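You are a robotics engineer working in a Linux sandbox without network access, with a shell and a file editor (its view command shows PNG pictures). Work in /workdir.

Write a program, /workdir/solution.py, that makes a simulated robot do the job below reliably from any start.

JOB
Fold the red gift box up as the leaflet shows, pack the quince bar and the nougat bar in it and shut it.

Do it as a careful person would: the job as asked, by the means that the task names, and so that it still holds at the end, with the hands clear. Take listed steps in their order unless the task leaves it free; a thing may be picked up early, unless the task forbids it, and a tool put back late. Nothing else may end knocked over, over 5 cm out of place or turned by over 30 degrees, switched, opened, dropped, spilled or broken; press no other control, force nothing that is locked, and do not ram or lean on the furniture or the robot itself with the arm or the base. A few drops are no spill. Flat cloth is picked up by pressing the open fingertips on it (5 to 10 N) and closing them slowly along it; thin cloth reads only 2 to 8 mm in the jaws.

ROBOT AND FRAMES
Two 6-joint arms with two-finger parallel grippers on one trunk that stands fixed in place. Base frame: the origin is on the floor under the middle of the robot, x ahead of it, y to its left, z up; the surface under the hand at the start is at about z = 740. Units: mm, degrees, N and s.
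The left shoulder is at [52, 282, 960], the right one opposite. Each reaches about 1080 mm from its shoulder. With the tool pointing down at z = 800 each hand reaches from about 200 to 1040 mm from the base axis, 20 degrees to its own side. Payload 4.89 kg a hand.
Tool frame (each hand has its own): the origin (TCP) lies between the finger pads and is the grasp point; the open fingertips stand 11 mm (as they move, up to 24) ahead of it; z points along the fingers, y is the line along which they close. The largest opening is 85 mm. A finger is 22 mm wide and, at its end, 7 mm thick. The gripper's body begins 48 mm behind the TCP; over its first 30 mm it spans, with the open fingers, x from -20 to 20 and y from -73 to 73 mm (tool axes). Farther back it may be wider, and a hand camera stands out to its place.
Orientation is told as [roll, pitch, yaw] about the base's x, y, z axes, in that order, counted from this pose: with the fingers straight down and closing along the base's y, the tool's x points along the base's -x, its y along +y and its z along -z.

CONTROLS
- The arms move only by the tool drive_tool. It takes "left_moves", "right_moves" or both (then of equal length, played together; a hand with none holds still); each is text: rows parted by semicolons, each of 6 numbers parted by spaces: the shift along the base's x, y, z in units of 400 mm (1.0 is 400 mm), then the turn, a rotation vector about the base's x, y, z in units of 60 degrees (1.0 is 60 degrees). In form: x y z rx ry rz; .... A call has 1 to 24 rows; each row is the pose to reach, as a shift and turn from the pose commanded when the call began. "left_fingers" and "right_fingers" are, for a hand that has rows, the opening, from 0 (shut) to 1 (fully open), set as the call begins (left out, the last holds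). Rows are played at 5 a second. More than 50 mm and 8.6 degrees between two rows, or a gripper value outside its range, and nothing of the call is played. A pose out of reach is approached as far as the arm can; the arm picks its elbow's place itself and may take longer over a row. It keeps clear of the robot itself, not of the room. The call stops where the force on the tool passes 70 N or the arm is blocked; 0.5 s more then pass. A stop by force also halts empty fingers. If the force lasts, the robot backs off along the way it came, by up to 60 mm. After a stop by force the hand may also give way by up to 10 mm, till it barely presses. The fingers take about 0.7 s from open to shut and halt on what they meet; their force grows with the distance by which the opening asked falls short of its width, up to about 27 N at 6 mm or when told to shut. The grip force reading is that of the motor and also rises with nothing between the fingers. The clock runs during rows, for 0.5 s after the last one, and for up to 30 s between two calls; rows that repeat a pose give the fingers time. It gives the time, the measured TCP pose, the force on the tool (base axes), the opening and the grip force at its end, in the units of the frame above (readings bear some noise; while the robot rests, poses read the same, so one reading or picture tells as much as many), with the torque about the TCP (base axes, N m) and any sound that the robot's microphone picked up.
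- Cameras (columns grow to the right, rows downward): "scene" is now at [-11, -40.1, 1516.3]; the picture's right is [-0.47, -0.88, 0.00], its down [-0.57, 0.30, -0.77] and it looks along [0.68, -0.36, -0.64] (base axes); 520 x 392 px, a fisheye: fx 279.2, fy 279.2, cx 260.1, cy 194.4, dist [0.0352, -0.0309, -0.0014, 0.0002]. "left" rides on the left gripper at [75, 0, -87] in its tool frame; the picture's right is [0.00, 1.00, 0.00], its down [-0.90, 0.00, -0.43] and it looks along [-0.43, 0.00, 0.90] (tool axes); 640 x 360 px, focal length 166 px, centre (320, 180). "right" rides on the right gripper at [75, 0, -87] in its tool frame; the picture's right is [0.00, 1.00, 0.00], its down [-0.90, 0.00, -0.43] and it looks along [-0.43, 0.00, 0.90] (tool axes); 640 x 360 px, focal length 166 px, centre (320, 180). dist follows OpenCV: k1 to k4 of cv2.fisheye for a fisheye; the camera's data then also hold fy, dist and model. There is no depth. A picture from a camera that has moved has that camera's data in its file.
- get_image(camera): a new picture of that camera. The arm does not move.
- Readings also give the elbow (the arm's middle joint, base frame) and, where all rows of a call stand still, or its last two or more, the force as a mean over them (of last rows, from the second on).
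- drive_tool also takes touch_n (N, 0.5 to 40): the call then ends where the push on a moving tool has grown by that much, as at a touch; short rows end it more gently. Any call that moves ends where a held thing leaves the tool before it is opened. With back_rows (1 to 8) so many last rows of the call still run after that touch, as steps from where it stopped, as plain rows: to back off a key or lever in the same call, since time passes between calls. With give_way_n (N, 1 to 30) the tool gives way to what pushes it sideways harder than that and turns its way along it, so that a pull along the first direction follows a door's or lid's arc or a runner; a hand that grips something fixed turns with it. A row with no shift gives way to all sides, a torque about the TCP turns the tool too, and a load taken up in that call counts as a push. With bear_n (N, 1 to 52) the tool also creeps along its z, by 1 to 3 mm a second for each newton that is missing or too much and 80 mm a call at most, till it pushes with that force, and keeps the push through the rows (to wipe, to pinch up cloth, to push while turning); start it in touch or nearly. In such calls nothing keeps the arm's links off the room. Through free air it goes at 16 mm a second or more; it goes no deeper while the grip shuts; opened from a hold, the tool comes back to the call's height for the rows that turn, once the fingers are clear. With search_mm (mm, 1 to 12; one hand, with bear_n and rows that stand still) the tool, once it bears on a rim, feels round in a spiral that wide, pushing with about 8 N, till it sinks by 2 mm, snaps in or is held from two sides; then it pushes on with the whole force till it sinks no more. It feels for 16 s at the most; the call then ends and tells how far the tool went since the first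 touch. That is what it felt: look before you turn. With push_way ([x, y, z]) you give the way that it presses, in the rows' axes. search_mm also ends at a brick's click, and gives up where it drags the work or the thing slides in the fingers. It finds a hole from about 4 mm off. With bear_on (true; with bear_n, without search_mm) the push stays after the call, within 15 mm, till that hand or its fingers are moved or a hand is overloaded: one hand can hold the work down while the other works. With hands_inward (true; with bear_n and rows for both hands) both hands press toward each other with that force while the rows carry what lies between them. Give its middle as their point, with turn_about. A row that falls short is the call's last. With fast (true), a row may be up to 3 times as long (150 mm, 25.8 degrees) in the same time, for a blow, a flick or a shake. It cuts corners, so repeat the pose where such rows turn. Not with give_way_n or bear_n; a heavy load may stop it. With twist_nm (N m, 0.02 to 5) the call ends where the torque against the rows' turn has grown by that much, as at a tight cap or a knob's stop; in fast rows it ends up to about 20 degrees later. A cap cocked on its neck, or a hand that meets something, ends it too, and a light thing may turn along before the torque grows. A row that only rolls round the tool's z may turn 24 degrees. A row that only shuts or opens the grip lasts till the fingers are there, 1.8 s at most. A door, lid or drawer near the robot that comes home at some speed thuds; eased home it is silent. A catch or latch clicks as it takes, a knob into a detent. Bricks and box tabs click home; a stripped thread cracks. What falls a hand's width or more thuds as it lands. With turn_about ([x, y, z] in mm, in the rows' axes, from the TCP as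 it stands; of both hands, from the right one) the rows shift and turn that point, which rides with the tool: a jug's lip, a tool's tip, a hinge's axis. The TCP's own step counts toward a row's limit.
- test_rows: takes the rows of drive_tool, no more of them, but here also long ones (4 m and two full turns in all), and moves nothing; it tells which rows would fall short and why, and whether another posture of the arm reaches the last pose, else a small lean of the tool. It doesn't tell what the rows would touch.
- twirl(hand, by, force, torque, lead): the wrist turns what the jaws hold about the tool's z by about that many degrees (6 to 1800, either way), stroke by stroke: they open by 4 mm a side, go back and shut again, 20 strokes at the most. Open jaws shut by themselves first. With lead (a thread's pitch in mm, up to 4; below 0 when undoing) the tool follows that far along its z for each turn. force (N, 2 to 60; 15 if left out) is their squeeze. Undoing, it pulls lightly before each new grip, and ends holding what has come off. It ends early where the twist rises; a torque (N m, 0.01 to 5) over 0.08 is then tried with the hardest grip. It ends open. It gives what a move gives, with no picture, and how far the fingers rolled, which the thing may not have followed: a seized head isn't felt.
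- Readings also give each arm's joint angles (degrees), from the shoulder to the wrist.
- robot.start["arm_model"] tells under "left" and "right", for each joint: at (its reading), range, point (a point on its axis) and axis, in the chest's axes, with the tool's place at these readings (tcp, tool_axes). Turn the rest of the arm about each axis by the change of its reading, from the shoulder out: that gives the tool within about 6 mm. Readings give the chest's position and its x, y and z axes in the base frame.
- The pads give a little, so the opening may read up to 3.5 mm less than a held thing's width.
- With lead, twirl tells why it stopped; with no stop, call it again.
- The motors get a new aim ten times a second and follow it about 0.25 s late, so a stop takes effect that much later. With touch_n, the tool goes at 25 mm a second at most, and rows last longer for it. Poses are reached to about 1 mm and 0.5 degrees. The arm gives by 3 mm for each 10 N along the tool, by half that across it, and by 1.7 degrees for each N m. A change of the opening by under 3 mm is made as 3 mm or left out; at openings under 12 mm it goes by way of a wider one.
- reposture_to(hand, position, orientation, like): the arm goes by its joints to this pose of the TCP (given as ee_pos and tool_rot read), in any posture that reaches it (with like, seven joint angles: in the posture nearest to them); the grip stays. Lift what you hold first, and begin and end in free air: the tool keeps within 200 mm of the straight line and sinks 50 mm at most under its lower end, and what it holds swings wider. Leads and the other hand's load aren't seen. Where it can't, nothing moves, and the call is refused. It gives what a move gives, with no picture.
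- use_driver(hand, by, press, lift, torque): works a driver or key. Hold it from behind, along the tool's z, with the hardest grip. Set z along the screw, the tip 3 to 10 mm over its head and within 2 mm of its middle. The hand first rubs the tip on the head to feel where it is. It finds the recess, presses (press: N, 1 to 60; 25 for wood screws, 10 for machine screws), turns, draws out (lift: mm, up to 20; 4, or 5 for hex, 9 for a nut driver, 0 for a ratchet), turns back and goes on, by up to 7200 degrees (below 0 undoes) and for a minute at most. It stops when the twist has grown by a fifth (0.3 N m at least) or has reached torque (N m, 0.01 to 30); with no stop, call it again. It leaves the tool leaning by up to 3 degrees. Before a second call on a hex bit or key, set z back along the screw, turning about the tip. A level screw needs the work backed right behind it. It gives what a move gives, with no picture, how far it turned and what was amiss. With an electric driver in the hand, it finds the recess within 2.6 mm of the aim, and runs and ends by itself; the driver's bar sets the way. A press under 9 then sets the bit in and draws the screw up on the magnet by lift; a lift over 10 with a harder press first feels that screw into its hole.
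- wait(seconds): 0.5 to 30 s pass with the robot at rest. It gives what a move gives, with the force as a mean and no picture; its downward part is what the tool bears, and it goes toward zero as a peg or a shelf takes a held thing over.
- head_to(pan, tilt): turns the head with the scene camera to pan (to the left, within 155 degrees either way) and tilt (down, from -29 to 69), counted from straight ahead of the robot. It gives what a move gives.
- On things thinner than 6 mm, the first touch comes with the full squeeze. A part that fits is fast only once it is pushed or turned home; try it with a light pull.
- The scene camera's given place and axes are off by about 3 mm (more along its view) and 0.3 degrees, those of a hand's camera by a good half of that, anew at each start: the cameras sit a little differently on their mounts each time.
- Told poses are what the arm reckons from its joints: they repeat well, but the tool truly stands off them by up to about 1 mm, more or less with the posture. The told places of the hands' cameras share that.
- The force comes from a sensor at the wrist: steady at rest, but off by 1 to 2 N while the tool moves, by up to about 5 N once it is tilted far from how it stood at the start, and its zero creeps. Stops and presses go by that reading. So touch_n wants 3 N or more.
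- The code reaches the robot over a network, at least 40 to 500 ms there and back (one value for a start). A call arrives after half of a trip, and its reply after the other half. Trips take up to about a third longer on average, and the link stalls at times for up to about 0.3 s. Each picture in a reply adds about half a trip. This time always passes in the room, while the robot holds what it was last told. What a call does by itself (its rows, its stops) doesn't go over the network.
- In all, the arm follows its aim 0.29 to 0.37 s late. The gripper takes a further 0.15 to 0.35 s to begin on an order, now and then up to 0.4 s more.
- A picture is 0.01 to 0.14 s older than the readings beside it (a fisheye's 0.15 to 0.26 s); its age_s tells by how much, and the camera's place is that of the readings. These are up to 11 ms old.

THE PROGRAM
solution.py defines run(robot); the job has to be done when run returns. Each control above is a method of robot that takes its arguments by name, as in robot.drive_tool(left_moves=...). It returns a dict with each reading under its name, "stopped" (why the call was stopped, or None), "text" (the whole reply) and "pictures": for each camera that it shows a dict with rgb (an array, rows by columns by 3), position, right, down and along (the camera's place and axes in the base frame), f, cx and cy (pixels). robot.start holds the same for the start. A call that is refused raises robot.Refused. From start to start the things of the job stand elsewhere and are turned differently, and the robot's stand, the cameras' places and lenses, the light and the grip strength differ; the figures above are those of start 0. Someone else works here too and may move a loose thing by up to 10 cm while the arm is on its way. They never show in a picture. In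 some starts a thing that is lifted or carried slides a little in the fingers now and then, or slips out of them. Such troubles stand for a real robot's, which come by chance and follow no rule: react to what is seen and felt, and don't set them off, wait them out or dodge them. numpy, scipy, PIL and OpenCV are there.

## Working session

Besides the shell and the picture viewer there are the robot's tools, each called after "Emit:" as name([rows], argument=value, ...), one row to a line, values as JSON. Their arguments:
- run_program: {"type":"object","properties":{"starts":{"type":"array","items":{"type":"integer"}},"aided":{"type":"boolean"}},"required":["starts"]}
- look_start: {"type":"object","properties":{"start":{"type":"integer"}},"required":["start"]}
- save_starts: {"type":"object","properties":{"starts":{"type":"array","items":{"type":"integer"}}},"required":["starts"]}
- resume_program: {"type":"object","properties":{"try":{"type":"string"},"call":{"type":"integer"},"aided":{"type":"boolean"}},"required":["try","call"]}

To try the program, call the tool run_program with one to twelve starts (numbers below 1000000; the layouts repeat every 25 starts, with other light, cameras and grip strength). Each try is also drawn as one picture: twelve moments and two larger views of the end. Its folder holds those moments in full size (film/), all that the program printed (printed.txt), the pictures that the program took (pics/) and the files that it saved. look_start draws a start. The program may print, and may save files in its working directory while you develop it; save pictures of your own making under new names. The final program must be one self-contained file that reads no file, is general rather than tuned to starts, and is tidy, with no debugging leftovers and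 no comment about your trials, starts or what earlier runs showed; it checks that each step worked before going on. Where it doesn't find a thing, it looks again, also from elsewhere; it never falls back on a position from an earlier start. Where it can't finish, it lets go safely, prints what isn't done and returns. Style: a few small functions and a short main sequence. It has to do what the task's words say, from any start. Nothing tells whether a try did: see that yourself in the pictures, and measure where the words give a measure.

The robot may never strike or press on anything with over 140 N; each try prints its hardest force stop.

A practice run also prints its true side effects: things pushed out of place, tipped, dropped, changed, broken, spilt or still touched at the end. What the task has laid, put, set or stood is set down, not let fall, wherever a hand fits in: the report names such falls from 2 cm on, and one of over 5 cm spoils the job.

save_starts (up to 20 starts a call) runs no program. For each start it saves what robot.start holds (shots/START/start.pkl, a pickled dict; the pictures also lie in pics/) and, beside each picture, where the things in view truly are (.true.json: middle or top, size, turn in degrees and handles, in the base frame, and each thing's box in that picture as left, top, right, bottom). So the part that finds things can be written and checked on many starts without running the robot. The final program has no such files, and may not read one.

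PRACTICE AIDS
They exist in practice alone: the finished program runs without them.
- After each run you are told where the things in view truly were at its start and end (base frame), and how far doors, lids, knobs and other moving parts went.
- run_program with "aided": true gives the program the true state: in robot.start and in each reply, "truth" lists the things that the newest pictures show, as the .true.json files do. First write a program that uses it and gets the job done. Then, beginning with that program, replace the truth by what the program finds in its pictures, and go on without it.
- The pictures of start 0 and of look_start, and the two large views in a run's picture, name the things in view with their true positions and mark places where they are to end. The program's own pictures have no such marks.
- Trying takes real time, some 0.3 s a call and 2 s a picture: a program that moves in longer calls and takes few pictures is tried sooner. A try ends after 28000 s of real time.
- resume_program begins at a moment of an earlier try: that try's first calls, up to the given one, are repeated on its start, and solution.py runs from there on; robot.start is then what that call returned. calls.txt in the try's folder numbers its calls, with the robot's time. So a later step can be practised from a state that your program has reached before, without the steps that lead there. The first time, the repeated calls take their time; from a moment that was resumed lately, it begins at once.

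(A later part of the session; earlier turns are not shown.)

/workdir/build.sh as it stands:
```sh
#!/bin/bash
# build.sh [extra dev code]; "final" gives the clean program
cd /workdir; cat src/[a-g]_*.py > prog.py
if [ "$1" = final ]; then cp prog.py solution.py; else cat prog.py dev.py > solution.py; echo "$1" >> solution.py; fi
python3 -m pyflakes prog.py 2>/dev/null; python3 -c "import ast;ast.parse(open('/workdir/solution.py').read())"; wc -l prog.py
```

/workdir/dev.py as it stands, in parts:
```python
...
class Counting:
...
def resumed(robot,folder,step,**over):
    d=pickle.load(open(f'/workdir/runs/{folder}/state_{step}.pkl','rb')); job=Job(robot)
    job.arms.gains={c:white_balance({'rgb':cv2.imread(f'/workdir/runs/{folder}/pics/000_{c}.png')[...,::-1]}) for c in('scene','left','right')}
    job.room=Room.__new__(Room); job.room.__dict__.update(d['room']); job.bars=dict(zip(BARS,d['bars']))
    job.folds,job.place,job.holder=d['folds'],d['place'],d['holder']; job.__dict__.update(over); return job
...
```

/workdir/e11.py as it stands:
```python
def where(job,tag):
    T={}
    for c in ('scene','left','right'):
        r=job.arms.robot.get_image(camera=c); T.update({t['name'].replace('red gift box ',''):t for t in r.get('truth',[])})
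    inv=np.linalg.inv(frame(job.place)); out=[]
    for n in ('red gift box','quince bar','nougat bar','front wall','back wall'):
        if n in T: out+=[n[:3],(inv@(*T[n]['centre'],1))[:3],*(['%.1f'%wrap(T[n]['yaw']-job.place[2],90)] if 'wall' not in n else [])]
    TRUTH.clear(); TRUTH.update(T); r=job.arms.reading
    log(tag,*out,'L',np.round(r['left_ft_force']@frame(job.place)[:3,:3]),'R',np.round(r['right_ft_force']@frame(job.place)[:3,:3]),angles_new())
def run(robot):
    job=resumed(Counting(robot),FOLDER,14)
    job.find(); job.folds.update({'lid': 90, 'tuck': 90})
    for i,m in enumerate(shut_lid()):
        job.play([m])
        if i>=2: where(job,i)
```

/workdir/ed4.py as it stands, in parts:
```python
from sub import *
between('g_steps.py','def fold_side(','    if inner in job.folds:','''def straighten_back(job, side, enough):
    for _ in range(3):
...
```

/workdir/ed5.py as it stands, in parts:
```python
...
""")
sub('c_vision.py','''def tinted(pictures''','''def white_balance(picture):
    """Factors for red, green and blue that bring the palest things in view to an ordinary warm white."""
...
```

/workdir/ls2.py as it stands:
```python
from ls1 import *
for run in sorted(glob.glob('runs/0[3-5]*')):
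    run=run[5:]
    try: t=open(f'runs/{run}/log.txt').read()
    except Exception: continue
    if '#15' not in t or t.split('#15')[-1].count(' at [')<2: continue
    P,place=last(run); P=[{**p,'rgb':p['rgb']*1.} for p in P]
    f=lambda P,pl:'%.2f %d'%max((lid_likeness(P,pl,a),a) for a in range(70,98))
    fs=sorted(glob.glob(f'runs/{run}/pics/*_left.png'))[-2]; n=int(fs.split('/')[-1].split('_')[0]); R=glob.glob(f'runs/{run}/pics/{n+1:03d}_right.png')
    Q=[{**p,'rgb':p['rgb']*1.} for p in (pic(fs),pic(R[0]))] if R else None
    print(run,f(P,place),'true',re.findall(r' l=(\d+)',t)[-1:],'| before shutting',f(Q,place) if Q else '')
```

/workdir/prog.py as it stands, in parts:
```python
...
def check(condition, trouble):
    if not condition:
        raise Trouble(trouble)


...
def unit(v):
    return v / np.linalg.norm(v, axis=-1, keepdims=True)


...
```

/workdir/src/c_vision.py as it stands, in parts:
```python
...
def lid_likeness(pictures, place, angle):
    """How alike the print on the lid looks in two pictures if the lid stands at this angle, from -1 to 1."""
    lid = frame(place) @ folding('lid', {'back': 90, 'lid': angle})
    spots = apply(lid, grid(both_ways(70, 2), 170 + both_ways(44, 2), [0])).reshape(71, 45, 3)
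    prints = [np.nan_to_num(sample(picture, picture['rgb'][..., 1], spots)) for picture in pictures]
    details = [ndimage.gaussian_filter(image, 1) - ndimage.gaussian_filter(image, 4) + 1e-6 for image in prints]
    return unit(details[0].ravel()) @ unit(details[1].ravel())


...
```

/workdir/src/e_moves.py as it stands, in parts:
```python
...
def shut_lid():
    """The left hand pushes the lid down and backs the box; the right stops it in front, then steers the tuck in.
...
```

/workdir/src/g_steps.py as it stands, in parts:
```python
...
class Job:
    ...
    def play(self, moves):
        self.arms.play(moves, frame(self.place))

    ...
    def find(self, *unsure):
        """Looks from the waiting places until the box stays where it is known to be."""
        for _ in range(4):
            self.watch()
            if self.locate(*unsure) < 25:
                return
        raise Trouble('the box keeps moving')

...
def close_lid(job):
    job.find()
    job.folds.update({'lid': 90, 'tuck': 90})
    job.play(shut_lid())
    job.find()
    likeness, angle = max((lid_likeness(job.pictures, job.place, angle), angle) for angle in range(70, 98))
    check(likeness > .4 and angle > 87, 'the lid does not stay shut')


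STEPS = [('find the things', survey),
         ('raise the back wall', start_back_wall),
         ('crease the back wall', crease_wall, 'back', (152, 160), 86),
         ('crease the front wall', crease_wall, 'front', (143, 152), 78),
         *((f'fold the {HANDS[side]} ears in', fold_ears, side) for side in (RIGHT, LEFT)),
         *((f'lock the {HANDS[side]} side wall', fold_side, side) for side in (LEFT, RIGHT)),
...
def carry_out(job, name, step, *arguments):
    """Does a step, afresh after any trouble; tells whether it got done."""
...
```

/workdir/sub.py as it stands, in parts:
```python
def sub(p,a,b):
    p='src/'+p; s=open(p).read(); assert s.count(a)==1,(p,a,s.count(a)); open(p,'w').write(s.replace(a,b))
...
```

```bash
cd /workdir; cat > ed1.py <<'EOF'
from sub import *
sub('c_vision.py',"""    details = [ndimage.gaussian_filter(image, 1) - ndimage.gaussian_filter(image, 4) + 1e-6 for image in prints]
    return unit(details[0].ravel()) @ unit(details[1].ravel())
""","""    left, right = (ndimage.gaussian_filter(image, 1) - ndimage.gaussian_filter(image, 4) + 1e-6 for image in prints)
    return max(unit(left.ravel()) @ unit(np.roll(right, shift, 1).ravel()) for shift in range(-3, 4))
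""")
sub('g_steps.py',"check(likeness > .4 and angle > 87,","check(likeness > .55 and angle > 86,")
EOF
python3 ed1.py; ./build.sh; sed -i "s/\*_left.png'))\[-2\]/*_left.png'))[-3]/" ls2.py; python3 ls2.py | sed 's/before shutting/earlier/' | paste - - | cut -c1-150
```

```text
1347 prog.py
041_start51 0.94 93 true ['91'] | earlier 0.28 79	041_start53 0.96 92 true ['91'] | earlier 0.33 79
041_start55 0.94 93 true ['91'] | earlier 0.33 79	041_start58 0.95 92 true ['91'] | earlier 0.25 79
041_start64 0.89 82 true ['84'] | earlier 0.91 82	041_start68 0.92 91 true ['91'] | earlier 0.35 78
041_start69 0.88 90 true ['91'] | earlier 0.23 78	045_start80 0.53 70 true ['63'] | earlier 0.52 70
045_start89 0.95 93 true ['91'] | earlier 0.29 79	045_start91 0.93 91 true ['91'] | earlier 0.22 78
045_start92 0.95 93 true ['91'] | earlier 0.34 79	045_start93 0.90 91 true ['91'] | earlier 0.23 79
045_start99 0.92 91 true ['91'] | earlier 0.25 79	054_start104 0.92 92 true ['91'] | earlier 0.34 79
054_start111 0.92 93 true ['91'] | earlier 0.34 79	054_start117 0.93 93 true ['91'] | earlier 0.29 80
054_start120 0.92 92 true ['91'] | earlier 0.24 79	054_start122 0.92 91 true ['91'] | earlier 0.35 78
059_start125 0.92 91 true [] | earlier 0.37 79	059_start127 0.90 82 true [] | earlier 0.30 79
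059_start128 0.83 89 true [] | earlier 0.31 77	059_start130 0.92 91 true [] | earlier 0.31 78
059_start133 0.97 92 true [] | earlier 0.30 78	059_start134 0.91 91 true [] | earlier 0.35 79
059_start135 0.84 91 true [] | earlier 0.84 91	059_start139 0.94 91 true [] | earlier 0.31 78
059_start143 0.89 90 true [] | earlier 0.32 78	059_start149 0.95 93 true [] | earlier 0.36 79
```

```bash
cd /workdir; python3 - <<'EOF'
s=open('/workdir/e11.py').read()
s=s[:s.index('def run')]+'''def run(robot):
    job=resumed(Counting(robot),FOLDER,8)
    for st in STEPS[9:15]:
        carry_out(job,*st); where(job,'after')
    job.find(); job.folds.update({'lid': 90, 'tuck': 90})
    for i,m in enumerate(shut_lid()):
        job.play([m])
        if i in(2,3,5,6,9): where(job,i)
    job.find(); lid_likeness(job.pictures,job.place,70)
'''
open('/workdir/e13.py','w').write(s)
EOF
./build.sh "FOLDER='059_start127'
$(cat e13.py)"
```

```text
1347 prog.py
```

Emit:
resume_program(try="runs/059_start127", call=199, aided=true)

```text
start 127: the program ran to its end; ended at 695 s after 154 calls; force stops 0; side effects: none; picture: runs/067_start127/film.png
truly, at the start (base frame, mm): red gift box middle [707.0, 56.0, 741.0], turned -102.0 degrees; quince bar middle [464.0, -151.0, 757.0], turned 179.0 degrees; red gift box inside top [711.0, 55.0, 742.0], turned -102.0 degrees; nougat bar middle [458.0, -235.0, 756.0], turned 172.0 degrees; red gift box left wall top middle [740.0, 206.0, 741.0], turned to 0.0 degrees (shut 90.0, open 0.0); red gift box left inner wall middle [747.0, 237.0, 741.0], turned to 0.0 degrees (shut 90.0, open 0.0); red gift box left outer wall middle [734.0, 174.0, 741.0], turned to -0.0 degrees (shut 90.0, open 0.0); red gift box left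 front ear middle [649.0, 184.0, 741.0], turned to -0.0 degrees (shut 90.0, open 0.0); red gift box left back ear middle [814.0, 148.0, 741.0], turned to 0.0 degrees (shut 90.0, open 0.0); red gift box front wall middle [624.0, 74.0, 741.0], turned to 0.0 degrees (shut 90.0, open 0.0); red gift box back wall middle [792.0, 37.0, 741.0], turned to -0.0 degrees (shut 90.0, open 0.0); red gift box left lid wing middle [898.0, 121.0, 741.0], turned to 0.0 degrees (shut 90.0, open 0.0); red gift box lid middle [874.0, 19.0, 741.0], turned to -0.0 degrees (shut 90.0, open 0.0); red gift box right front ear middle [601.0, -36.0, 741.0], turned to -0.0 degrees (shut 90.0, open 0.0); red gift box right inner wall middle [668.0, -125.0, 741.0], turned to 0.0 degrees (shut 90.0, open 0.0); sweets board middle [461.0, -193.0, 744.0], turned 176.0 degrees
truly, at the end (base frame, mm): red gift box left wall top middle [633.0, 147.0, 801.0], turned to 89.9 degrees (shut 90.0, open 0.0); red gift box right wall top middle [676.0, -25.0, 801.0], turned to 87.8 degrees (shut 90.0, open 0.0); red gift box left lid wing middle [634.0, 140.0, 776.0], turned to 91.4 degrees (shut 90.0, open 0.0); red gift box right lid wing middle [673.0, -19.0, 776.0], turned to 90.9 degrees (shut 90.0, open 0.0); red gift box left outer wall middle [632.0, 149.0, 771.0], turned to 89.6 degrees (shut 90.0, open 0.0); red gift box left inner wall middle [633.0, 145.0, 772.0], turned to 89.9 degrees (shut 90.0, open 0.0); red gift box right outer wall middle [676.0, -27.0, 771.0], turned to 89.6 degrees (shut 90.0, open 0.0); red gift box right inner wall middle [675.0, -23.0, 772.0], turned to 92.2 degrees (shut 90.0, open 0.0); red gift box lid middle [654.0, 61.0, 799.0], turned to 90.9 degrees (shut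 90.0, open 0.0); red gift box front wall middle [599.0, 47.0, 771.0], turned to 89.2 degrees (shut 90.0, open 0.0); sweets board middle [461.0, -193.0, 744.0], turned 176.0 degrees
truly, parts that move: red gift box left wall top turns from 90 (shut) to 0 (open) degrees: 0 at the start, 0 to 96.4 on the way, 89.9 at the end; red gift box left inner wall turns from 90 (shut) to 0 (open) degrees: 0 at the start, 0 to 107.4 on the way, 89.9 at the end; red gift box left outer wall turns from 90 (shut) to 0 (open) degrees: -0 at the start, -0 to 90.4 on the way, 89.6 at the end; red gift box left front ear turns from 90 (shut) to 0 (open) degrees: -0 at the start, -9.5 to 164.8 on the way, 89.5 at the end; red gift box left back ear turns from 90 (shut) to 0 (open) degrees: 0 at the start, -0.4 to 163.2 on the way, 89.5 at the end; red gift box front wall turns from 90 (shut) to 0 (open) degrees: 0 at the start, -16.2 to 145.4 on the way, 89.2 at the end; red gift box back wall turns from 90 (shut) to 0 (open) degrees: -0 at the start, -1.8 to 145 on the way, 91.2 at the end; red gift box left lid wing turns from 90 (shut) to 0 (open) degrees: 0 at the start, 0 to 172 on the way, 91.4 at the end
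```

```bash
cd /workdir; sed -E 's/ +/ /g; s/\[ /[/g; s/\. / /g; s/ fro \[.*R \[[^]]*\]//' $(ls -d runs/0[67]*_start127 | tail -1)/log.txt | cut -c1-170
```

```text
#9 pack the quince bar call 0
 t472 at [683 110 -86.] moved 4 q0.35 err [0.9 3.6 -0.4] bw=89 fw=90 lfe=90 liw=90 low=90 lwt=90 rfe=90 riw=92 row=90 rwt=88
 see_bar quince bar [466.6 -152 0.3] [([464.0, -151.0, 757.0], 179.0, 0)] w 85.2
 see_bar quince bar [689.7 136.8 3.3] [([686.0, 137.0, 751.0], -177.0, 0)] w 46.5
 t499 at [681 111 -87.] moved 2 q0.30 err [-0.3 1 0.3] bw=89 fw=90 liw=90 low=90 lwt=90 riw=92 row=90 rwt=88
after red [0.3 -1 1 ] -0.3 qui [-25.3 6.5 11 ] -0.3 nou [332.9 -242.6 16 ] -11.3 bw=89 fw=90 liw=90 low=90 lwt=90 riw=92 row=90 rwt=88
#10 pack the nougat bar call 24
 t504 at [684 111 -87.] moved 3 q0.35 err [0.5 4.2 0.3] 
 see_bar nougat bar [460.8 -236 -7.1] [([458.0, -235.0, 756.0], 172.0, 0)] w 85.2
 see_bar nougat bar [697.6 81.7 1.7] [([695.0, 80.0, 750.0], -177.0, 0)] w 42.0
 t531 at [683 111 -85.] moved 4 q0.33 err [0.5 0.4 0.6] 
after red [-0.5 -0.4 1 ] -0.6 qui [-26 6.7 11 ] -0.6 nou [31.4 9.1 10 ] -1.6 
#11 fold the tuck flap call 48
 t536 at [686 110 -86.] moved 3 q0.37 err [1.2 3.3 0.1] 
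 plan_bench [686.4 110 -105.9] 26
 t555 at [692 111 -106.] moved 6 q0.35 err [-1.4 4.6 -0.1] 
after red [1.3 -0.5 1 ] 0.1 qui [-24.7 6.6 11 ] 1.1 nou [31.8 9.3 11 ] 0.1 bw=90 tf=59
#12 fold the left wing call 76
 plan_bench [691.8 111.1 -106.1] 56
after red [1.3 -0.5 1 ] 0.1 qui [-24.7 6.6 11 ] 1.1 nou [31.8 9.3 11 ] 0.1 llw=92
#13 fold the right wing call 85
 t604 at [696 110 -106.] moved 4 q0.31 err [-1.5 4.7 -0.2] bw=90 fw=90 liw=90 llw=92 low=90 lwt=90 riw=92 row=90 rwt=88 tf=59
 plan_bench [695.9 110.2 -106.2] 57
after red [2.3 -0.2 1 ] 0.2 qui [-24.6 6.5 11 ] 1.2 nou [31.8 9.4 10 ] 0.2 lfe=90 rbe=90 rlw=91 tf=58
#14 place the box for shutting call 102
 plan_bench [645.9 60.2 -76.2] 32
 t637 at [651 57 -76.] moved 6 q0.32 err [1.8 3.4 -0 ] bw=90 fw=90 liw=90 llw=92 low=90 lwt=90 riw=92 rlw=91 row=90 rwt=88 tf=58
after red [-2.8 1 1 ] 0.0 qui [-29 7.5 11 ] 1.0 nou [27.3 10 10 ] 0.0 liw=90
 t650 at [655 59 -76.] moved 5 q0.32 err [2 3.5 0.3] 
2 red [-2 -3.5 1 ] -0.3 qui [-29.1 3.5 11 ] 0.7 nou [28.3 6.3 10 ] -0.3 
3 red [-2 -3.5 1 ] -0.3 qui [-29.1 3.5 11 ] 0.7 nou [28.1 5.4 11 ] 0.7 bw=91 l=37
5 red [-2.3 -4.4 1 ] -0.3 qui [-28.4 2.3 11 ] 0.7 nou [28.1 5.4 10 ] 0.7 fw=91 l=50 rwt=88
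6 red [-2.7 1.9 1 ] -0.3 qui [-28.9 8.6 11 ] 1.7 nou [27.7 11.7 10 ] 0.7 l=54 tf=116
9 red [-2.2 -0.3 1 ] -0.3 qui [-28.4 6.4 11 ] 0.7 fw=89 llw=91 l=91 tf=89
 t694 at [659 60 -76.] moved 4 q0.35 err [2.2 4.3 0.3] fw=89 liw=90 llw=91 low=90 lwt=90 l=91 riw=92 rlw=91 row=90 rwt=88 tf=89
 lid (0.95, 91)
```

```bash
cd /workdir; ./build.sh; awk 'length>120' prog.py
```

```text
1347 prog.py
```

Emit:
run_program(starts=[126,129,131,132,136,137,138,140,141,142,144,145], aided=false)

```text
start 126: the program ran to its end; ended at 738 s after 337 calls; force stops 0; side effects: none; picture: runs/068_start126/film.png
truly, at the start (base frame, mm): red gift box middle [731.0, 124.0, 741.0], turned -25.0 degrees; quince bar middle [484.0, -177.0, 757.0], turned -124.0 degrees; red gift box inside top [733.0, 128.0, 742.0], turned -25.0 degrees; nougat bar middle [551.0, -228.0, 756.0], turned -131.0 degrees; sweets board middle [518.0, -202.0, 744.0], turned -127.0 degrees; red gift box left lid wing middle [708.0, 325.0, 741.0], turned to 0.0 degrees (shut 90.0, open 0.0); red gift box left back ear middle [664.0, 248.0, 741.0], turned to 0.0 degrees (shut 90.0, open 0.0); red gift box left inner wall middle [563.0, 202.0, 741.0], turned to -0.0 degrees (shut 90.0, open 0.0); red gift box left wall top middle [592.0, 189.0, 741.0], turned to -0.0 degrees (shut 90.0, open 0.0); red gift box left outer wall middle [621.0, 175.0, 741.0], turned to -0.0 degrees (shut 90.0, open 0.0); red gift box lid middle [803.0, 279.0, 741.0], turned to 0.0 degrees (shut 90.0, open 0.0); red gift box back wall middle [767.0, 202.0, 741.0], turned to -0.0 degrees (shut 90.0, open 0.0); red gift box tuck flap middle [837.0, 353.0, 741.0], turned to -0.0 degrees (shut 90.0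, open 0.0); red gift box left front ear middle [593.0, 95.0, 741.0], turned to -0.0 degrees (shut 90.0, open 0.0); red gift box right lid wing middle [899.0, 237.0, 741.0], turned to 0.0 degrees (shut 90.0, open 0.0); red gift box front wall middle [695.0, 46.0, 741.0], turned to 0.0 degrees (shut 90.0, open 0.0)
truly, at the end (base frame, mm): red gift box left wall top middle [661.0, 225.0, 801.0], turned to 90.2 degrees (shut 90.0, open 0.0); red gift box right wall top middle [703.0, 53.0, 801.0], turned to 87.3 degrees (shut 90.0, open 0.0); red gift box left lid wing middle [662.0, 218.0, 776.0], turned to 91.5 degrees (shut 90.0, open 0.0); red gift box right lid wing middle [701.0, 59.0, 776.0], turned to 90.9 degrees (shut 90.0, open 0.0); red gift box left outer wall middle [660.0, 227.0, 771.0], turned to 89.6 degrees (shut 90.0, open 0.0); red gift box right outer wall middle [703.0, 50.0, 771.0], turned to 89.6 degrees (shut 90.0, open 0.0); red gift box right inner wall middle [702.0, 55.0, 772.0], turned to 92.8 degrees (shut 90.0, open 0.0); red gift box left inner wall middle [661.0, 223.0, 772.0], turned to 89.8 degrees (shut 90.0, open 0.0); red gift box lid middle [682.0, 139.0, 799.0], turned to 91.1 degrees (shut 90.0, open 0.0); red gift box front wall middle [627.0, 126.0, 771.0], turned to 89.3 degrees (shut 90.0, open 0.0); sweets board middle [518.0, -202.0, 744.0], turned -127.0 degrees; gift box leaflet middle [1005.0, -189.0, 873.0], turned -125.0 degrees
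truly, parts that move: red gift box left lid wing turns from 90 (shut) to 0 (open) degrees: 0 at the start, 0 to 172 on the way, 91.5 at the end; red gift box left back ear turns from 90 (shut) to 0 (open) degrees: 0 at the start, -13.9 to 163.2 on the way, 89.5 at the end; red gift box left inner wall turns from 90 (shut) to 0 (open) degrees: -0 at the start, -0 to 102.2 on the way, 89.8 at the end; red gift box left wall top turns from 90 (shut) to 0 (open) degrees: -0 at the start, -0 to 103.6 on the way, 90.2 at the end; red gift box left outer wall turns from 90 (shut) to 0 (open) degrees: -0 at the start, -0 to 90.4 on the way, 89.6 at the end; red gift box lid turns from 90 (shut) to 0 (open) degrees: 0 at the start, -8.8 to 91.1 on the way, 91.1 at the end; red gift box back wall turns from 90 (shut) to 0 (open) degrees: -0 at the start, -1.8 to 150.6 on the way, 91.1 at the end; red gift box tuck flap turns from 90 (shut) to 0 (open) degrees: -0 at the start, -0.4 to 115.3 on the way, 88.5 at the end
The box is folded, packed and shut.

start 129: the program ran to its end; ended at 830 s after 356 calls; force stops 0; side effects: none; picture: runs/068_start129/film.png
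truly, at the start (base frame, mm): red gift box middle [801.0, 239.0, 741.0], turned -172.0 degrees; quince bar middle [627.0, -59.0, 757.0], turned 77.0 degrees; red gift box inside top [801.0, 235.0, 742.0], turned -172.0 degrees; nougat bar middle [547.0, -36.0, 756.0], turned 70.0 degrees; sweets board middle [587.0, -48.0, 744.0], turned 74.0 degrees; red gift box right front ear middle [677.0, 307.0, 741.0], turned to -0.0 degrees (shut 90.0, open 0.0); red gift box right lid wing middle [719.0, 54.0, 741.0], turned to 0.0 degrees (shut 90.0, open 0.0); red gift box front wall middle [789.0, 324.0, 741.0], turned to 0.0 degrees (shut 90.0, open 0.0); red gift box right outer wall middle [681.0, 223.0, 741.0], turned to -0.0 degrees (shut 90.0, open 0.0); red gift box right wall top middle [649.0, 218.0, 741.0], turned to 0.0 degrees (shut 90.0, open 0.0); red gift box tuck flap middle [834.0, -12.0, 741.0], turned to -0.0 degrees (shut 90.0, open 0.0); red gift box right inner wall middle [617.0, 214.0, 741.0], turned to 0.0 degrees (shut 90.0, open 0.0); red gift box right back ear middle [700.0, 140.0, 741.0], turned to 0.0 degrees (shut 90.0, open 0.0); red gift box lid middle [823.0, 69.0, 741.0], turned to -0.0 degrees (shut 90.0, open 0.0); red gift box left front ear middle [902.0, 337.0, 741.0], turned to -0.0 degrees (shut 90.0, open 0.0); red gift box back wall middle [812.0, 153.0, 741.0], turned to -0.0 degrees (shut 90.0, open 0.0)
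truly, at the end (base frame, mm): red gift box right wall top middle [765.0, 148.0, 801.0], turned to 88.6 degrees (shut 90.0, open 0.0); red gift box left wall top middle [673.0, 300.0, 801.0], turned to 87.7 degrees (shut 90.0, open 0.0); red gift box right lid wing middle [761.0, 154.0, 776.0], turned to 91.9 degrees (shut 90.0, open 0.0); red gift box left lid wing middle [676.0, 294.0, 776.0], turned to 90.6 degrees (shut 90.0, open 0.0); red gift box right outer wall middle [767.0, 147.0, 771.0], turned to 89.6 degrees (shut 90.0, open 0.0); red gift box right inner wall middle [764.0, 151.0, 772.0], turned to 90.7 degrees (shut 90.0, open 0.0); red gift box left outer wall middle [672.0, 302.0, 771.0], turned to 89.6 degrees (shut 90.0, open 0.0); red gift box left inner wall middle [675.0, 298.0, 772.0], turned to 92.0 degrees (shut 90.0, open 0.0); red gift box lid middle [719.0, 224.0, 799.0], turned to 90.9 degrees (shut 90.0, open 0.0); red gift box front wall middle [671.0, 195.0, 771.0], turned to 89.2 degrees (shut 90.0, open 0.0); sweets board middle [587.0, -48.0, 744.0], turned 74.0 degrees; gift box leaflet middle [1035.0, -153.0, 873.0], turned -148.0 degrees
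truly, parts that move: red gift box right front ear turns from 90 (shut) to 0 (open) degrees: -0 at the start, -6.4 to 162.8 on the way, 89.5 at the end; red gift box right lid wing turns from 90 (shut) to 0 (open) degrees: 0 at the start, 0 to 172 on the way, 91.9 at the end; red gift box front wall turns from 90 (shut) to 0 (open) degrees: 0 at the start, -8.6 to 143.5 on the way, 89.2 at the end; red gift box right outer wall turns from 90 (shut) to 0 (open) degrees: -0 at the start, -0 to 90.4 on the way, 89.6 at the end; red gift box right wall top turns from 90 (shut) to 0 (open) degrees: 0 at the start, 0 to 103.7 on the way, 88.6 at the end; red gift box tuck flap turns from 90 (shut) to 0 (open) degrees: -0 at the start, -0.4 to 115.6 on the way, 88.7 at the end; red gift box right inner wall turns from 90 (shut) to 0 (open) degrees: 0 at the start, 0 to 107.7 on the way, 90.7 at the end; red gift box right back ear turns from 90 (shut) to 0 (open) degrees: 0 at the start, -32.1 to 166.3 on the way, 89.5 at the end
The box is folded, packed and shut.

start 131: the program ran to its end; ended at 737 s after 318 calls; force stops 0; side effects: none; picture: runs/068_start131/film.png
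truly, at the start (base frame, mm): red gift box middle [681.0, -30.0, 741.0], turned -64.0 degrees; quince bar middle [499.0, -326.0, 757.0], turned -95.0 degrees; red gift box inside top [684.0, -28.0, 742.0], turned -64.0 degrees; nougat bar middle [582.0, -338.0, 756.0], turned -102.0 degrees; red gift box left wall top middle [613.0, 108.0, 741.0], turned to -0.0 degrees (shut 90.0, open 0.0); red gift box left outer wall middle [628.0, 79.0, 741.0], turned to -0.0 degrees (shut 90.0, open 0.0); red gift box left inner wall middle [599.0, 136.0, 741.0], turned to -0.0 degrees (shut 90.0, open 0.0); red gift box left back ear middle [707.0, 109.0, 741.0], turned to 0.0 degrees (shut 90.0, open 0.0); red gift box left front ear middle [555.0, 35.0, 741.0], turned to -0.0 degrees (shut 90.0, open 0.0); red gift box left lid wing middle [789.0, 140.0, 741.0], turned to 0.0 degrees (shut 90.0, open 0.0); red gift box back wall middle [758.0, 8.0, 741.0], turned to -0.0 degrees (shut 90.0, open 0.0); sweets board middle [540.0, -332.0, 744.0], turned -98.0 degrees; red gift box front wall middle [604.0, -68.0, 741.0], turned to 0.0 degrees (shut 90.0, open 0.0); red gift box lid middle [834.0, 45.0, 741.0], turned to 0.0 degrees (shut 90.0, open 0.0); red gift box tuck flap middle [908.0, 81.0, 741.0], turned to -0.0 degrees (shut 90.0, open 0.0); red gift box right back ear middle [806.0, -94.0, 741.0], turned to 0.0 degrees (shut 90.0, open 0.0)
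truly, at the end (base frame, mm): red gift box left wall top middle [630.0, 96.0, 801.0], turned to 89.1 degrees (shut 90.0, open 0.0); red gift box right wall top middle [704.0, -65.0, 801.0], turned to 88.8 degrees (shut 90.0, open 0.0); red gift box left lid wing middle [632.0, 90.0, 776.0], turned to 91.4 degrees (shut 90.0, open 0.0); red gift box right lid wing middle [700.0, -59.0, 776.0], turned to 91.8 degrees (shut 90.0, open 0.0); red gift box left outer wall middle [629.0, 99.0, 771.0], turned to 89.6 degrees (shut 90.0, open 0.0); red gift box left inner wall middle [631.0, 94.0, 772.0], turned to 90.8 degrees (shut 90.0, open 0.0); red gift box right outer wall middle [705.0, -67.0, 771.0], turned to 89.6 degrees (shut 90.0, open 0.0); red gift box right inner wall middle [703.0, -62.0, 772.0], turned to 90.5 degrees (shut 90.0, open 0.0); red gift box lid middle [667.0, 16.0, 799.0], turned to 91.0 degrees (shut 90.0, open 0.0); red gift box front wall middle [616.0, -8.0, 771.0], turned to 89.3 degrees (shut 90.0, open 0.0); sweets board middle [540.0, -332.0, 744.0], turned -98.0 degrees
truly, parts that move: red gift box left wall top turns from 90 (shut) to 0 (open) degrees: -0 at the start, -0 to 102.2 on the way, 89.1 at the end; red gift box left outer wall turns from 90 (shut) to 0 (open) degrees: -0 at the start, -0 to 90.4 on the way, 89.6 at the end; red gift box left inner wall turns from 90 (shut) to 0 (open) degrees: -0 at the start, -0 to 108.3 on the way, 90.8 at the end; red gift box left back ear turns from 90 (shut) to 0 (open) degrees: 0 at the start, -8.3 to 163.9 on the way, 89.5 at the end; red gift box left front ear turns from 90 (shut) to 0 (open) degrees: -0 at the start, -7.2 to 165.5 on the way, 89.5 at the end; red gift box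 left lid wing turns from 90 (shut) to 0 (open) degrees: 0 at the start, -0.1 to 172 on the way, 91.4 at the end; red gift box back wall turns from 90 (shut) to 0 (open) degrees: -0 at the start, -1.7 to 146.5 on the way, 91.1 at the end; red gift box front wall turns from 90 (shut) to 0 (open) degrees: 0 at the start, -11.7 to 144.3 on the way, 89.3 at the end
The box is folded, packed and shut.

start 132: the program ran to its end; ended at 761 s after 317 calls; force stops 0; side effects: none; picture: runs/068_start132/film.png
truly, at the start (base frame, mm): red gift box middle [769.0, 100.0, 741.0], turned -149.0 degrees; quince bar middle [694.0, -275.0, 757.0], turned 41.0 degrees; red gift box inside top [771.0, 97.0, 742.0], turned -149.0 degrees; nougat bar middle [642.0, -209.0, 756.0], turned 34.0 degrees; sweets board middle [668.0, -242.0, 744.0], turned 38.0 degrees; red gift box right front ear middle [628.0, 114.0, 741.0], turned to -0.0 degrees (shut 90.0, open 0.0); red gift box right wall top middle [638.0, 21.0, 741.0], turned to 0.0 degrees (shut 90.0, open 0.0); red gift box right inner wall middle [610.0, 5.0, 741.0], turned to 0.0 degrees (shut 90.0, open 0.0); red gift box right outer wall middle [665.0, 38.0, 741.0], turned to -0.0 degrees (shut 90.0, open 0.0); red gift box front wall middle [724.0, 174.0, 741.0], turned to 0.0 degrees (shut 90.0, open 0.0); red gift box right lid wing middle [768.0, -101.0, 741.0], turned to 0.0 degrees (shut 90.0, open 0.0); red gift box right back ear middle [716.0, -30.0, 741.0], turned to 0.0 degrees (shut 90.0, open 0.0)
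truly, at the end (base frame, mm): red gift box right wall top middle [761.0, -4.0, 801.0], turned to 89.5 degrees (shut 90.0, open 0.0); red gift box left wall top middle [659.0, 141.0, 801.0], turned to 89.0 degrees (shut 90.0, open 0.0); red gift box right lid wing middle [756.0, 1.0, 776.0], turned to 91.2 degrees (shut 90.0, open 0.0); red gift box left lid wing middle [663.0, 135.0, 776.0], turned to 92.5 degrees (shut 90.0, open 0.0); red gift box right outer wall middle [762.0, -6.0, 771.0], turned to 89.6 degrees (shut 90.0, open 0.0); red gift box right inner wall middle [759.0, -2.0, 772.0], turned to 90.6 degrees (shut 90.0, open 0.0); red gift box left outer wall middle [658.0, 143.0, 771.0], turned to 89.6 degrees (shut 90.0, open 0.0); red gift box left inner wall middle [661.0, 139.0, 772.0], turned to 90.3 degrees (shut 90.0, open 0.0); red gift box lid middle [710.0, 69.0, 799.0], turned to 91.0 degrees (shut 90.0, open 0.0); red gift box front wall middle [664.0, 36.0, 771.0], turned to 89.2 degrees (shut 90.0, open 0.0); sweets board middle [668.0, -242.0, 744.0], turned 38.0 degrees
truly, parts that move: red gift box right front ear turns from 90 (shut) to 0 (open) degrees: -0 at the start, -6.6 to 165 on the way, 89.5 at the end; red gift box right wall top turns from 90 (shut) to 0 (open) degrees: 0 at the start, 0 to 103.7 on the way, 89.5 at the end; red gift box right inner wall turns from 90 (shut) to 0 (open) degrees: 0 at the start, 0 to 107.9 on the way, 90.6 at the end; red gift box right outer wall turns from 90 (shut) to 0 (open) degrees: -0 at the start, -0.1 to 90.4 on the way, 89.6 at the end; red gift box front wall turns from 90 (shut) to 0 (open) degrees: 0 at the start, -8.3 to 143.8 on the way, 89.2 at the end; red gift box right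 lid wing turns from 90 (shut) to 0 (open) degrees: 0 at the start, 0 to 172 on the way, 91.2 at the end; red gift box right back ear turns from 90 (shut) to 0 (open) degrees: 0 at the start, -21.3 to 162.9 on the way, 89.5 at the end; red gift box left front ear turns from 90 (shut) to 0 (open) degrees: -0 at the start, -6.5 to 164 on the way, 89.5 at the end
The box is folded, packed and shut.

start 136: the program ran to its end; ended at 795 s after 323 calls; force stops 0; side effects: none; picture: runs/068_start136/film.png
truly, at the start (base frame, mm): red gift box middle [703.0, 223.0, 741.0], turned -128.0 degrees; quince bar middle [506.0, -113.0, 757.0], turned 9.0 degrees; red gift box inside top [706.0, 220.0, 742.0], turned -128.0 degrees; nougat bar middle [497.0, -29.0, 756.0], turned 2.0 degrees; sweets board middle [502.0, -71.0, 744.0], turned 6.0 degrees; red gift box right inner wall middle [588.0, 77.0, 741.0], turned to 0.0 degrees (shut 90.0, open 0.0); red gift box left front ear middle [707.0, 364.0, 741.0], turned to -0.0 degrees (shut 90.0, open 0.0); red gift box front wall middle [636.0, 276.0, 741.0], turned to 0.0 degrees (shut 90.0, open 0.0); red gift box right wall top middle [608.0, 102.0, 741.0], turned to 0.0 degrees (shut 90.0, open 0.0); red gift box right back ear middle [699.0, 82.0, 741.0], turned to 0.0 degrees (shut 90.0, open 0.0); red gift box right outer wall middle [628.0, 128.0, 741.0], turned to -0.0 degrees (shut 90.0, open 0.0); red gift box left outer wall middle [778.0, 318.0, 741.0], turned to -0.0 degrees (shut 90.0, open 0.0); red gift box right front ear middle [567.0, 186.0, 741.0], turned to -0.0 degrees (shut 90.0, open 0.0); red gift box left wall top middle [798.0, 343.0, 741.0], turned to 0.0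 degrees (shut 90.0, open 0.0); red gift box right lid wing middle [773.0, 33.0, 741.0], turned to 0.0 degrees (shut 90.0, open 0.0); red gift box left inner wall middle [818.0, 368.0, 741.0], turned to 0.0 degrees (shut 90.0, open 0.0)
truly, at the end (base frame, mm): red gift box left wall top middle [675.0, 336.0, 801.0], turned to 87.7 degrees (shut 90.0, open 0.0); red gift box right wall top middle [747.0, 174.0, 801.0], turned to 89.2 degrees (shut 90.0, open 0.0); red gift box left lid wing middle [677.0, 329.0, 776.0], turned to 92.3 degrees (shut 90.0, open 0.0); red gift box right lid wing middle [743.0, 180.0, 776.0], turned to 92.0 degrees (shut 90.0, open 0.0); red gift box left outer wall middle [674.0, 338.0, 771.0], turned to 89.6 degrees (shut 90.0, open 0.0); red gift box right outer wall middle [748.0, 172.0, 771.0], turned to 89.6 degrees (shut 90.0, open 0.0); red gift box left inner wall middle [676.0, 334.0, 772.0], turned to 92.1 degrees (shut 90.0, open 0.0); red gift box right inner wall middle [746.0, 176.0, 772.0], turned to 90.9 degrees (shut 90.0, open 0.0); red gift box lid middle [711.0, 255.0, 799.0], turned to 91.0 degrees (shut 90.0, open 0.0); red gift box front wall middle [659.0, 232.0, 771.0], turned to 89.2 degrees (shut 90.0, open 0.0); sweets board middle [502.0, -71.0, 744.0], turned 6.0 degrees
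truly, parts that move: red gift box right inner wall turns from 90 (shut) to 0 (open) degrees: 0 at the start, 0 to 107 on the way, 90.9 at the end; red gift box left front ear turns from 90 (shut) to 0 (open) degrees: -0 at the start, -6.1 to 164.3 on the way, 89.5 at the end; red gift box front wall turns from 90 (shut) to 0 (open) degrees: 0 at the start, -9.3 to 142.9 on the way, 89.2 at the end; red gift box right wall top turns from 90 (shut) to 0 (open) degrees: 0 at the start, 0 to 103.8 on the way, 89.2 at the end; red gift box right back ear turns from 90 (shut) to 0 (open) degrees: 0 at the start, -23.8 to 162.8 on the way, 89.5 at the end; red gift box right outer wall turns from 90 (shut) to 0 (open) degrees: -0 at the start, -0 to 90.4 on the way, 89.6 at the end; red gift box left outer wall turns from 90 (shut) to 0 (open) degrees: -0 at the start, -0 to 90.4 on the way, 89.6 at the end; red gift box right front ear turns from 90 (shut) to 0 (open) degrees: -0 at the start, -6.1 to 163.9 on the way, 89.5 at the end
The box is folded, packed and shut.

start 137: the program ran to its end; ended at 714 s after 338 calls; force stops 0; side effects: none; picture: runs/068_start137/film.png
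truly, at the start (base frame, mm): red gift box middle [773.0, 22.0, 741.0], turned -134.0 degrees; quince bar middle [522.0, -166.0, 757.0], turned -153.0 degrees; red gift box inside top [776.0, 20.0, 742.0], turned -134.0 degrees; nougat bar middle [557.0, -243.0, 756.0], turned -160.0 degrees; red gift box front wall middle [711.0, 82.0, 741.0], turned to 0.0 degrees (shut 90.0, open 0.0); red gift box left front ear middle [791.0, 162.0, 741.0], turned to -0.0 degrees (shut 90.0, open 0.0); red gift box right front ear middle [633.0, 0.0, 741.0], turned to -0.0 degrees (shut 90.0, open 0.0); sweets board middle [540.0, -205.0, 744.0], turned -156.0 degrees; red gift box right inner wall middle [644.0, -111.0, 741.0], turned to 0.0 degrees (shut 90.0, open 0.0); red gift box left outer wall middle [857.0, 109.0, 741.0], turned to -0.0 degrees (shut 90.0, open 0.0); red gift box right wall top middle [666.0, -88.0, 741.0], turned to 0.0 degrees (shut 90.0, open 0.0); red gift box left wall top middle [879.0, 132.0, 741.0], turned to 0.0 degrees (shut 90.0, open 0.0); red gift box right outer wall middle [689.0, -65.0, 741.0], turned to -0.0 degrees (shut 90.0, open 0.0); red gift box right back ear middle [755.0, -118.0, 741.0], turned to 0.0 degrees (shut 90.0, open 0.0); red gift box right lid wing middle [824.0, -173.0, 741.0], turned to 0.0 degrees (shut 90.0, open 0.0); red gift box left inner wall middle [902.0, 155.0, 741.0], turned to 0.0 degrees (shut 90.0, open 0.0)
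truly, at the end (base frame, mm): red gift box right wall top middle [818.0, 51.0, 801.0], turned to 87.9 degrees (shut 90.0, open 0.0); red gift box left wall top middle [697.0, 180.0, 801.0], turned to 91.3 degrees (shut 90.0, open 0.0); red gift box right lid wing middle [814.0, 55.0, 776.0], turned to 90.2 degrees (shut 90.0, open 0.0); red gift box left lid wing middle [702.0, 174.0, 776.0], turned to 93.0 degrees (shut 90.0, open 0.0); red gift box right outer wall middle [820.0, 49.0, 771.0], turned to 89.6 degrees (shut 90.0, open 0.0); red gift box left outer wall middle [696.0, 182.0, 771.0], turned to 89.6 degrees (shut 90.0, open 0.0); red gift box right inner wall middle [817.0, 52.0, 772.0], turned to 92.2 degrees (shut 90.0, open 0.0); red gift box left inner wall middle [699.0, 178.0, 771.0], turned to 88.6 degrees (shut 90.0, open 0.0); red gift box lid middle [758.0, 115.0, 799.0], turned to 91.0 degrees (shut 90.0, open 0.0); red gift box front wall middle [717.0, 77.0, 771.0], turned to 89.2 degrees (shut 90.0, open 0.0); sweets board middle [540.0, -205.0, 744.0], turned -156.0 degrees; gift box leaflet middle [1147.0, -198.0, 873.0], turned -133.0 degrees
truly, parts that move: red gift box front wall turns from 90 (shut) to 0 (open) degrees: 0 at the start, -12.1 to 145.7 on the way, 89.2 at the end; red gift box left front ear turns from 90 (shut) to 0 (open) degrees: -0 at the start, -10 to 163.4 on the way, 89.5 at the end; red gift box right front ear turns from 90 (shut) to 0 (open) degrees: -0 at the start, -10 to 163.9 on the way, 89.5 at the end; red gift box right inner wall turns from 90 (shut) to 0 (open) degrees: 0 at the start, 0 to 103.3 on the way, 92.2 at the end; red gift box left outer wall turns from 90 (shut) to 0 (open) degrees: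 -0 at the start, -0 to 90.4 on the way, 89.6 at the end; red gift box right wall top turns from 90 (shut) to 0 (open) degrees: 0 at the start, 0 to 103.8 on the way, 87.9 at the end; red gift box left wall top turns from 90 (shut) to 0 (open) degrees: 0 at the start, 0 to 101.4 on the way, 91.3 at the end; red gift box right outer wall turns from 90 (shut) to 0 (open) degrees: -0 at the start, -0 to 90.4 on the way, 89.6 at the end
The box is folded, packed and shut.

start 138: the program ran to its end; ended at 760 s after 334 calls; force stops 0; side effects: none; picture: runs/068_start138/film.png
truly, at the start (base frame, mm): red gift box middle [764.0, 14.0, 741.0], turned -177.0 degrees; quince bar middle [430.0, -203.0, 757.0], turned -65.0 degrees; red gift box inside top [764.0, 10.0, 742.0], turned -177.0 degrees; nougat bar middle [508.0, -172.0, 756.0], turned -72.0 degrees; red gift box right front ear middle [646.0, 92.0, 741.0], turned to -0.0 degrees (shut 90.0, open 0.0); red gift box tuck flap middle [776.0, -239.0, 741.0], turned to -0.0 degrees (shut 90.0, open 0.0); red gift box right inner wall middle [579.0, 5.0, 741.0], turned to 0.0 degrees (shut 90.0, open 0.0); red gift box right wall top middle [611.0, 6.0, 741.0], turned to 0.0 degrees (shut 90.0, open 0.0); red gift box right lid wing middle [667.0, -164.0, 741.0], turned to 0.0 degrees (shut 90.0, open 0.0); red gift box right outer wall middle [643.0, 8.0, 741.0], turned to -0.0 degrees (shut 90.0, open 0.0); sweets board middle [469.0, -187.0, 744.0], turned -68.0 degrees; red gift box lid middle [772.0, -157.0, 741.0], turned to 0.0 degrees (shut 90.0, open 0.0); red gift box front wall middle [759.0, 99.0, 741.0], turned to 0.0 degrees (shut 90.0, open 0.0); red gift box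 right back ear middle [655.0, -76.0, 741.0], turned to 0.0 degrees (shut 90.0, open 0.0); red gift box left lid wing middle [877.0, -153.0, 741.0], turned to 0.0 degrees (shut 90.0, open 0.0); red gift box back wall middle [768.0, -72.0, 741.0], turned to -0.0 degrees (shut 90.0, open 0.0)
truly, at the end (base frame, mm): red gift box right wall top middle [672.0, 1.0, 801.0], turned to 91.8 degrees (shut 90.0, open 0.0); red gift box left wall top middle [635.0, 174.0, 801.0], turned to 90.3 degrees (shut 90.0, open 0.0); red gift box right lid wing middle [670.0, 7.0, 776.0], turned to 91.0 degrees (shut 90.0, open 0.0); red gift box left lid wing middle [635.0, 168.0, 776.0], turned to 90.5 degrees (shut 90.0, open 0.0); red gift box right outer wall middle [672.0, -2.0, 771.0], turned to 89.6 degrees (shut 90.0, open 0.0); red gift box left outer wall middle [634.0, 176.0, 771.0], turned to 89.6 degrees (shut 90.0, open 0.0); red gift box right inner wall middle [671.0, 3.0, 771.0], turned to 88.3 degrees (shut 90.0, open 0.0); red gift box left inner wall middle [635.0, 172.0, 771.0], turned to 89.6 degrees (shut 90.0, open 0.0); red gift box lid middle [653.0, 87.0, 799.0], turned to 90.9 degrees (shut 90.0, open 0.0); red gift box front wall middle [598.0, 75.0, 771.0], turned to 89.1 degrees (shut 90.0, open 0.0); sweets board middle [469.0, -187.0, 744.0], turned -68.0 degrees
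truly, parts that move: red gift box right front ear turns from 90 (shut) to 0 (open) degrees: -0 at the start, -4.7 to 165 on the way, 89.5 at the end; red gift box tuck flap turns from 90 (shut) to 0 (open) degrees: -0 at the start, -0.4 to 116.2 on the way, 88.7 at the end; red gift box right inner wall turns from 90 (shut) to 0 (open) degrees: 0 at the start, 0 to 107.4 on the way, 88.3 at the end; red gift box right wall top turns from 90 (shut) to 0 (open) degrees: 0 at the start, 0 to 103.7 on the way, 91.8 at the end; red gift box right lid wing turns from 90 (shut) to 0 (open) degrees: 0 at the start, 0 to 172 on the way, 91 at the end; red gift box right outer wall turns from 90 (shut) to 0 (open) degrees: -0 at the start, -0 to 90.4 on the way, 89.6 at the end; red gift box lid turns from 90 (shut) to 0 (open) degrees: 0 at the start, -3.6 to 90.9 on the way, 90.9 at the end; red gift box front wall turns from 90 (shut) to 0 (open) degrees: 0 at the start, -6.5 to 141.6 on the way, 89.1 at the end
Trying to pack the nougat bar: the nougat bar is not in the hand.
The box is folded, packed and shut.

start 140: the program ran to its end; ended at 735 s after 320 calls; force stops 0; side effects: none; picture: runs/068_start140/film.png
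truly, at the start (base frame, mm): red gift box middle [726.0, 197.0, 741.0], turned -105.0 degrees; quince bar middle [381.0, -170.0, 757.0], turned -64.0 degrees; red gift box inside top [730.0, 196.0, 742.0], turned -105.0 degrees; nougat bar middle [458.0, -137.0, 756.0], turned -71.0 degrees; red gift box left front ear middle [674.0, 329.0, 741.0], turned to -0.0 degrees (shut 90.0, open 0.0); red gift box right inner wall middle [677.0, 19.0, 741.0], turned to 0.0 degrees (shut 90.0, open 0.0); red gift box front wall middle [643.0, 220.0, 741.0], turned to 0.0 degrees (shut 90.0, open 0.0); sweets board middle [420.0, -153.0, 744.0], turned -67.0 degrees; red gift box right wall top middle [686.0, 49.0, 741.0], turned to 0.0 degrees (shut 90.0, open 0.0); red gift box left outer wall middle [758.0, 314.0, 741.0], turned to -0.0 degrees (shut 90.0, open 0.0); red gift box left wall top middle [766.0, 345.0, 741.0], turned to 0.0 degrees (shut 90.0, open 0.0); gift box leaflet middle [982.0, -239.0, 873.0], turned -152.0 degrees; red gift box left inner wall middle [774.0, 376.0, 741.0], turned to 0.0 degrees (shut 90.0, open 0.0); red gift box right outer wall middle [694.0, 81.0, 741.0], turned to -0.0 degrees (shut 90.0, open 0.0); red gift box right back ear middle [778.0, 66.0, 741.0], turned to 0.0 degrees (shut 90.0, open 0.0); red gift box right front ear middle [615.0, 110.0, 741.0], turned to -0.0 degrees (shut 90.0, open 0.0)
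truly, at the end (base frame, mm): red gift box left wall top middle [641.0, 250.0, 801.0], turned to 87.7 degrees (shut 90.0, open 0.0); red gift box right wall top middle [685.0, 78.0, 801.0], turned to 88.6 degrees (shut 90.0, open 0.0); red gift box left lid wing middle [642.0, 243.0, 776.0], turned to 91.5 degrees (shut 90.0, open 0.0); red gift box right lid wing middle [682.0, 84.0, 776.0], turned to 90.5 degrees (shut 90.0, open 0.0); red gift box left outer wall middle [640.0, 252.0, 771.0], turned to 89.6 degrees (shut 90.0, open 0.0); red gift box left inner wall middle [641.0, 247.0, 772.0], turned to 92.1 degrees (shut 90.0, open 0.0); red gift box right outer wall middle [685.0, 76.0, 771.0], turned to 89.6 degrees (shut 90.0, open 0.0); red gift box right inner wall middle [684.0, 81.0, 772.0], turned to 90.7 degrees (shut 90.0, open 0.0); red gift box lid middle [663.0, 164.0, 799.0], turned to 90.9 degrees (shut 90.0, open 0.0); red gift box front wall middle [608.0, 150.0, 771.0], turned to 89.2 degrees (shut 90.0, open 0.0); sweets board middle [420.0, -153.0, 744.0], turned -67.0 degrees
truly, parts that move: red gift box left front ear turns from 90 (shut) to 0 (open) degrees: -0 at the start, -6.7 to 163.5 on the way, 89.5 at the end; red gift box right inner wall turns from 90 (shut) to 0 (open) degrees: 0 at the start, 0 to 108.2 on the way, 90.7 at the end; red gift box front wall turns from 90 (shut) to 0 (open) degrees: 0 at the start, -11.9 to 144 on the way, 89.2 at the end; red gift box right wall top turns from 90 (shut) to 0 (open) degrees: 0 at the start, 0 to 103.4 on the way, 88.6 at the end; red gift box left outer wall turns from 90 (shut) to 0 (open) degrees: -0 at the start, -0 to 90.4 on the way, 89.6 at the end; red gift box left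 wall top turns from 90 (shut) to 0 (open) degrees: 0 at the start, 0 to 101.9 on the way, 87.7 at the end; red gift box left inner wall turns from 90 (shut) to 0 (open) degrees: 0 at the start, 0 to 102.8 on the way, 92.1 at the end; red gift box right outer wall turns from 90 (shut) to 0 (open) degrees: -0 at the start, -0 to 90.4 on the way, 89.6 at the end
The box is folded, packed and shut.

start 141: the program ran to its end; ended at 747 s after 342 calls; force stops 0; side effects: none; picture: runs/068_start141/film.png
truly, at the start (base frame, mm): red gift box middle [664.0, 102.0, 741.0], turned -21.0 degrees; quince bar middle [422.0, -160.0, 757.0], turned -39.0 degrees; red gift box inside top [666.0, 106.0, 742.0], turned -21.0 degrees; nougat bar middle [478.0, -97.0, 756.0], turned -46.0 degrees; red gift box left lid wing middle [627.0, 301.0, 741.0], turned to 0.0 degrees (shut 90.0, open 0.0); red gift box left back ear middle [588.0, 221.0, 741.0], turned to 0.0 degrees (shut 90.0, open 0.0); red gift box lid middle [725.0, 262.0, 741.0], turned to -0.0 degrees (shut 90.0, open 0.0); red gift box back wall middle [695.0, 183.0, 741.0], turned to -0.0 degrees (shut 90.0, open 0.0); red gift box tuck flap middle [754.0, 338.0, 741.0], turned to 0.0 degrees (shut 90.0, open 0.0); red gift box left outer wall middle [551.0, 145.0, 741.0], turned to -0.0 degrees (shut 90.0, open 0.0); red gift box left wall top middle [521.0, 157.0, 741.0], turned to -0.0 degrees (shut 90.0, open 0.0); red gift box right lid wing middle [824.0, 226.0, 741.0], turned to 0.0 degrees (shut 90.0, open 0.0); red gift box left inner wall middle [491.0, 168.0, 741.0], turned to -0.0 degrees (shut 90.0, open 0.0); red gift box right back ear middle [800.0, 141.0,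 741.0], turned to 0.0 degrees (shut 90.0, open 0.0); sweets board middle [450.0, -128.0, 744.0], turned -42.0 degrees; red gift box left front ear middle [529.0, 63.0, 741.0], turned to -0.0 degrees (shut 90.0, open 0.0)
truly, at the end (base frame, mm): red gift box left wall top middle [641.0, 212.0, 801.0], turned to 91.0 degrees (shut 90.0, open 0.0); red gift box right wall top middle [673.0, 37.0, 801.0], turned to 88.6 degrees (shut 90.0, open 0.0); red gift box left lid wing middle [642.0, 205.0, 776.0], turned to 91.7 degrees (shut 90.0, open 0.0); red gift box right lid wing middle [671.0, 43.0, 776.0], turned to 90.1 degrees (shut 90.0, open 0.0); red gift box left outer wall middle [641.0, 214.0, 771.0], turned to 89.6 degrees (shut 90.0, open 0.0); red gift box left inner wall middle [642.0, 209.0, 771.0], turned to 88.3 degrees (shut 90.0, open 0.0); red gift box right outer wall middle [673.0, 35.0, 771.0], turned to 89.6 degrees (shut 90.0, open 0.0); red gift box right inner wall middle [672.0, 40.0, 772.0], turned to 90.7 degrees (shut 90.0, open 0.0); red gift box lid middle [657.0, 125.0, 799.0], turned to 91.0 degrees (shut 90.0, open 0.0); red gift box front wall middle [601.0, 115.0, 771.0], turned to 89.3 degrees (shut 90.0, open 0.0); sweets board middle [450.0, -128.0, 744.0], turned -42.0 degrees
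truly, parts that move: red gift box left lid wing turns from 90 (shut) to 0 (open) degrees: 0 at the start, -0.2 to 172 on the way, 91.7 at the end; red gift box left back ear turns from 90 (shut) to 0 (open) degrees: 0 at the start, -0.4 to 163.4 on the way, 89.5 at the end; red gift box lid turns from 90 (shut) to 0 (open) degrees: -0 at the start, -1.6 to 91 on the way, 91 at the end; red gift box back wall turns from 90 (shut) to 0 (open) degrees: -0 at the start, -1.8 to 145.2 on the way, 91.1 at the end; red gift box tuck flap turns from 90 (shut) to 0 (open) degrees: 0 at the start, -0.2 to 117.8 on the way, 88.6 at the end; red gift box left outer wall turns from 90 (shut) to 0 (open) degrees: -0 at the start, -0 to 90.4 on the way, 89.6 at the end; red gift box left wall top turns from 90 (shut) to 0 (open) degrees: -0 at the start, -0 to 93.7 on the way, 91 at the end; red gift box right lid wing turns from 90 (shut) to 0 (open) degrees: 0 at the start, 0 to 172 on the way, 90.1 at the end
The box is folded, packed and shut.

start 142: the program ran to its end; ended at 845 s after 360 calls; force stops 0; side effects: none; picture: runs/068_start142/film.png
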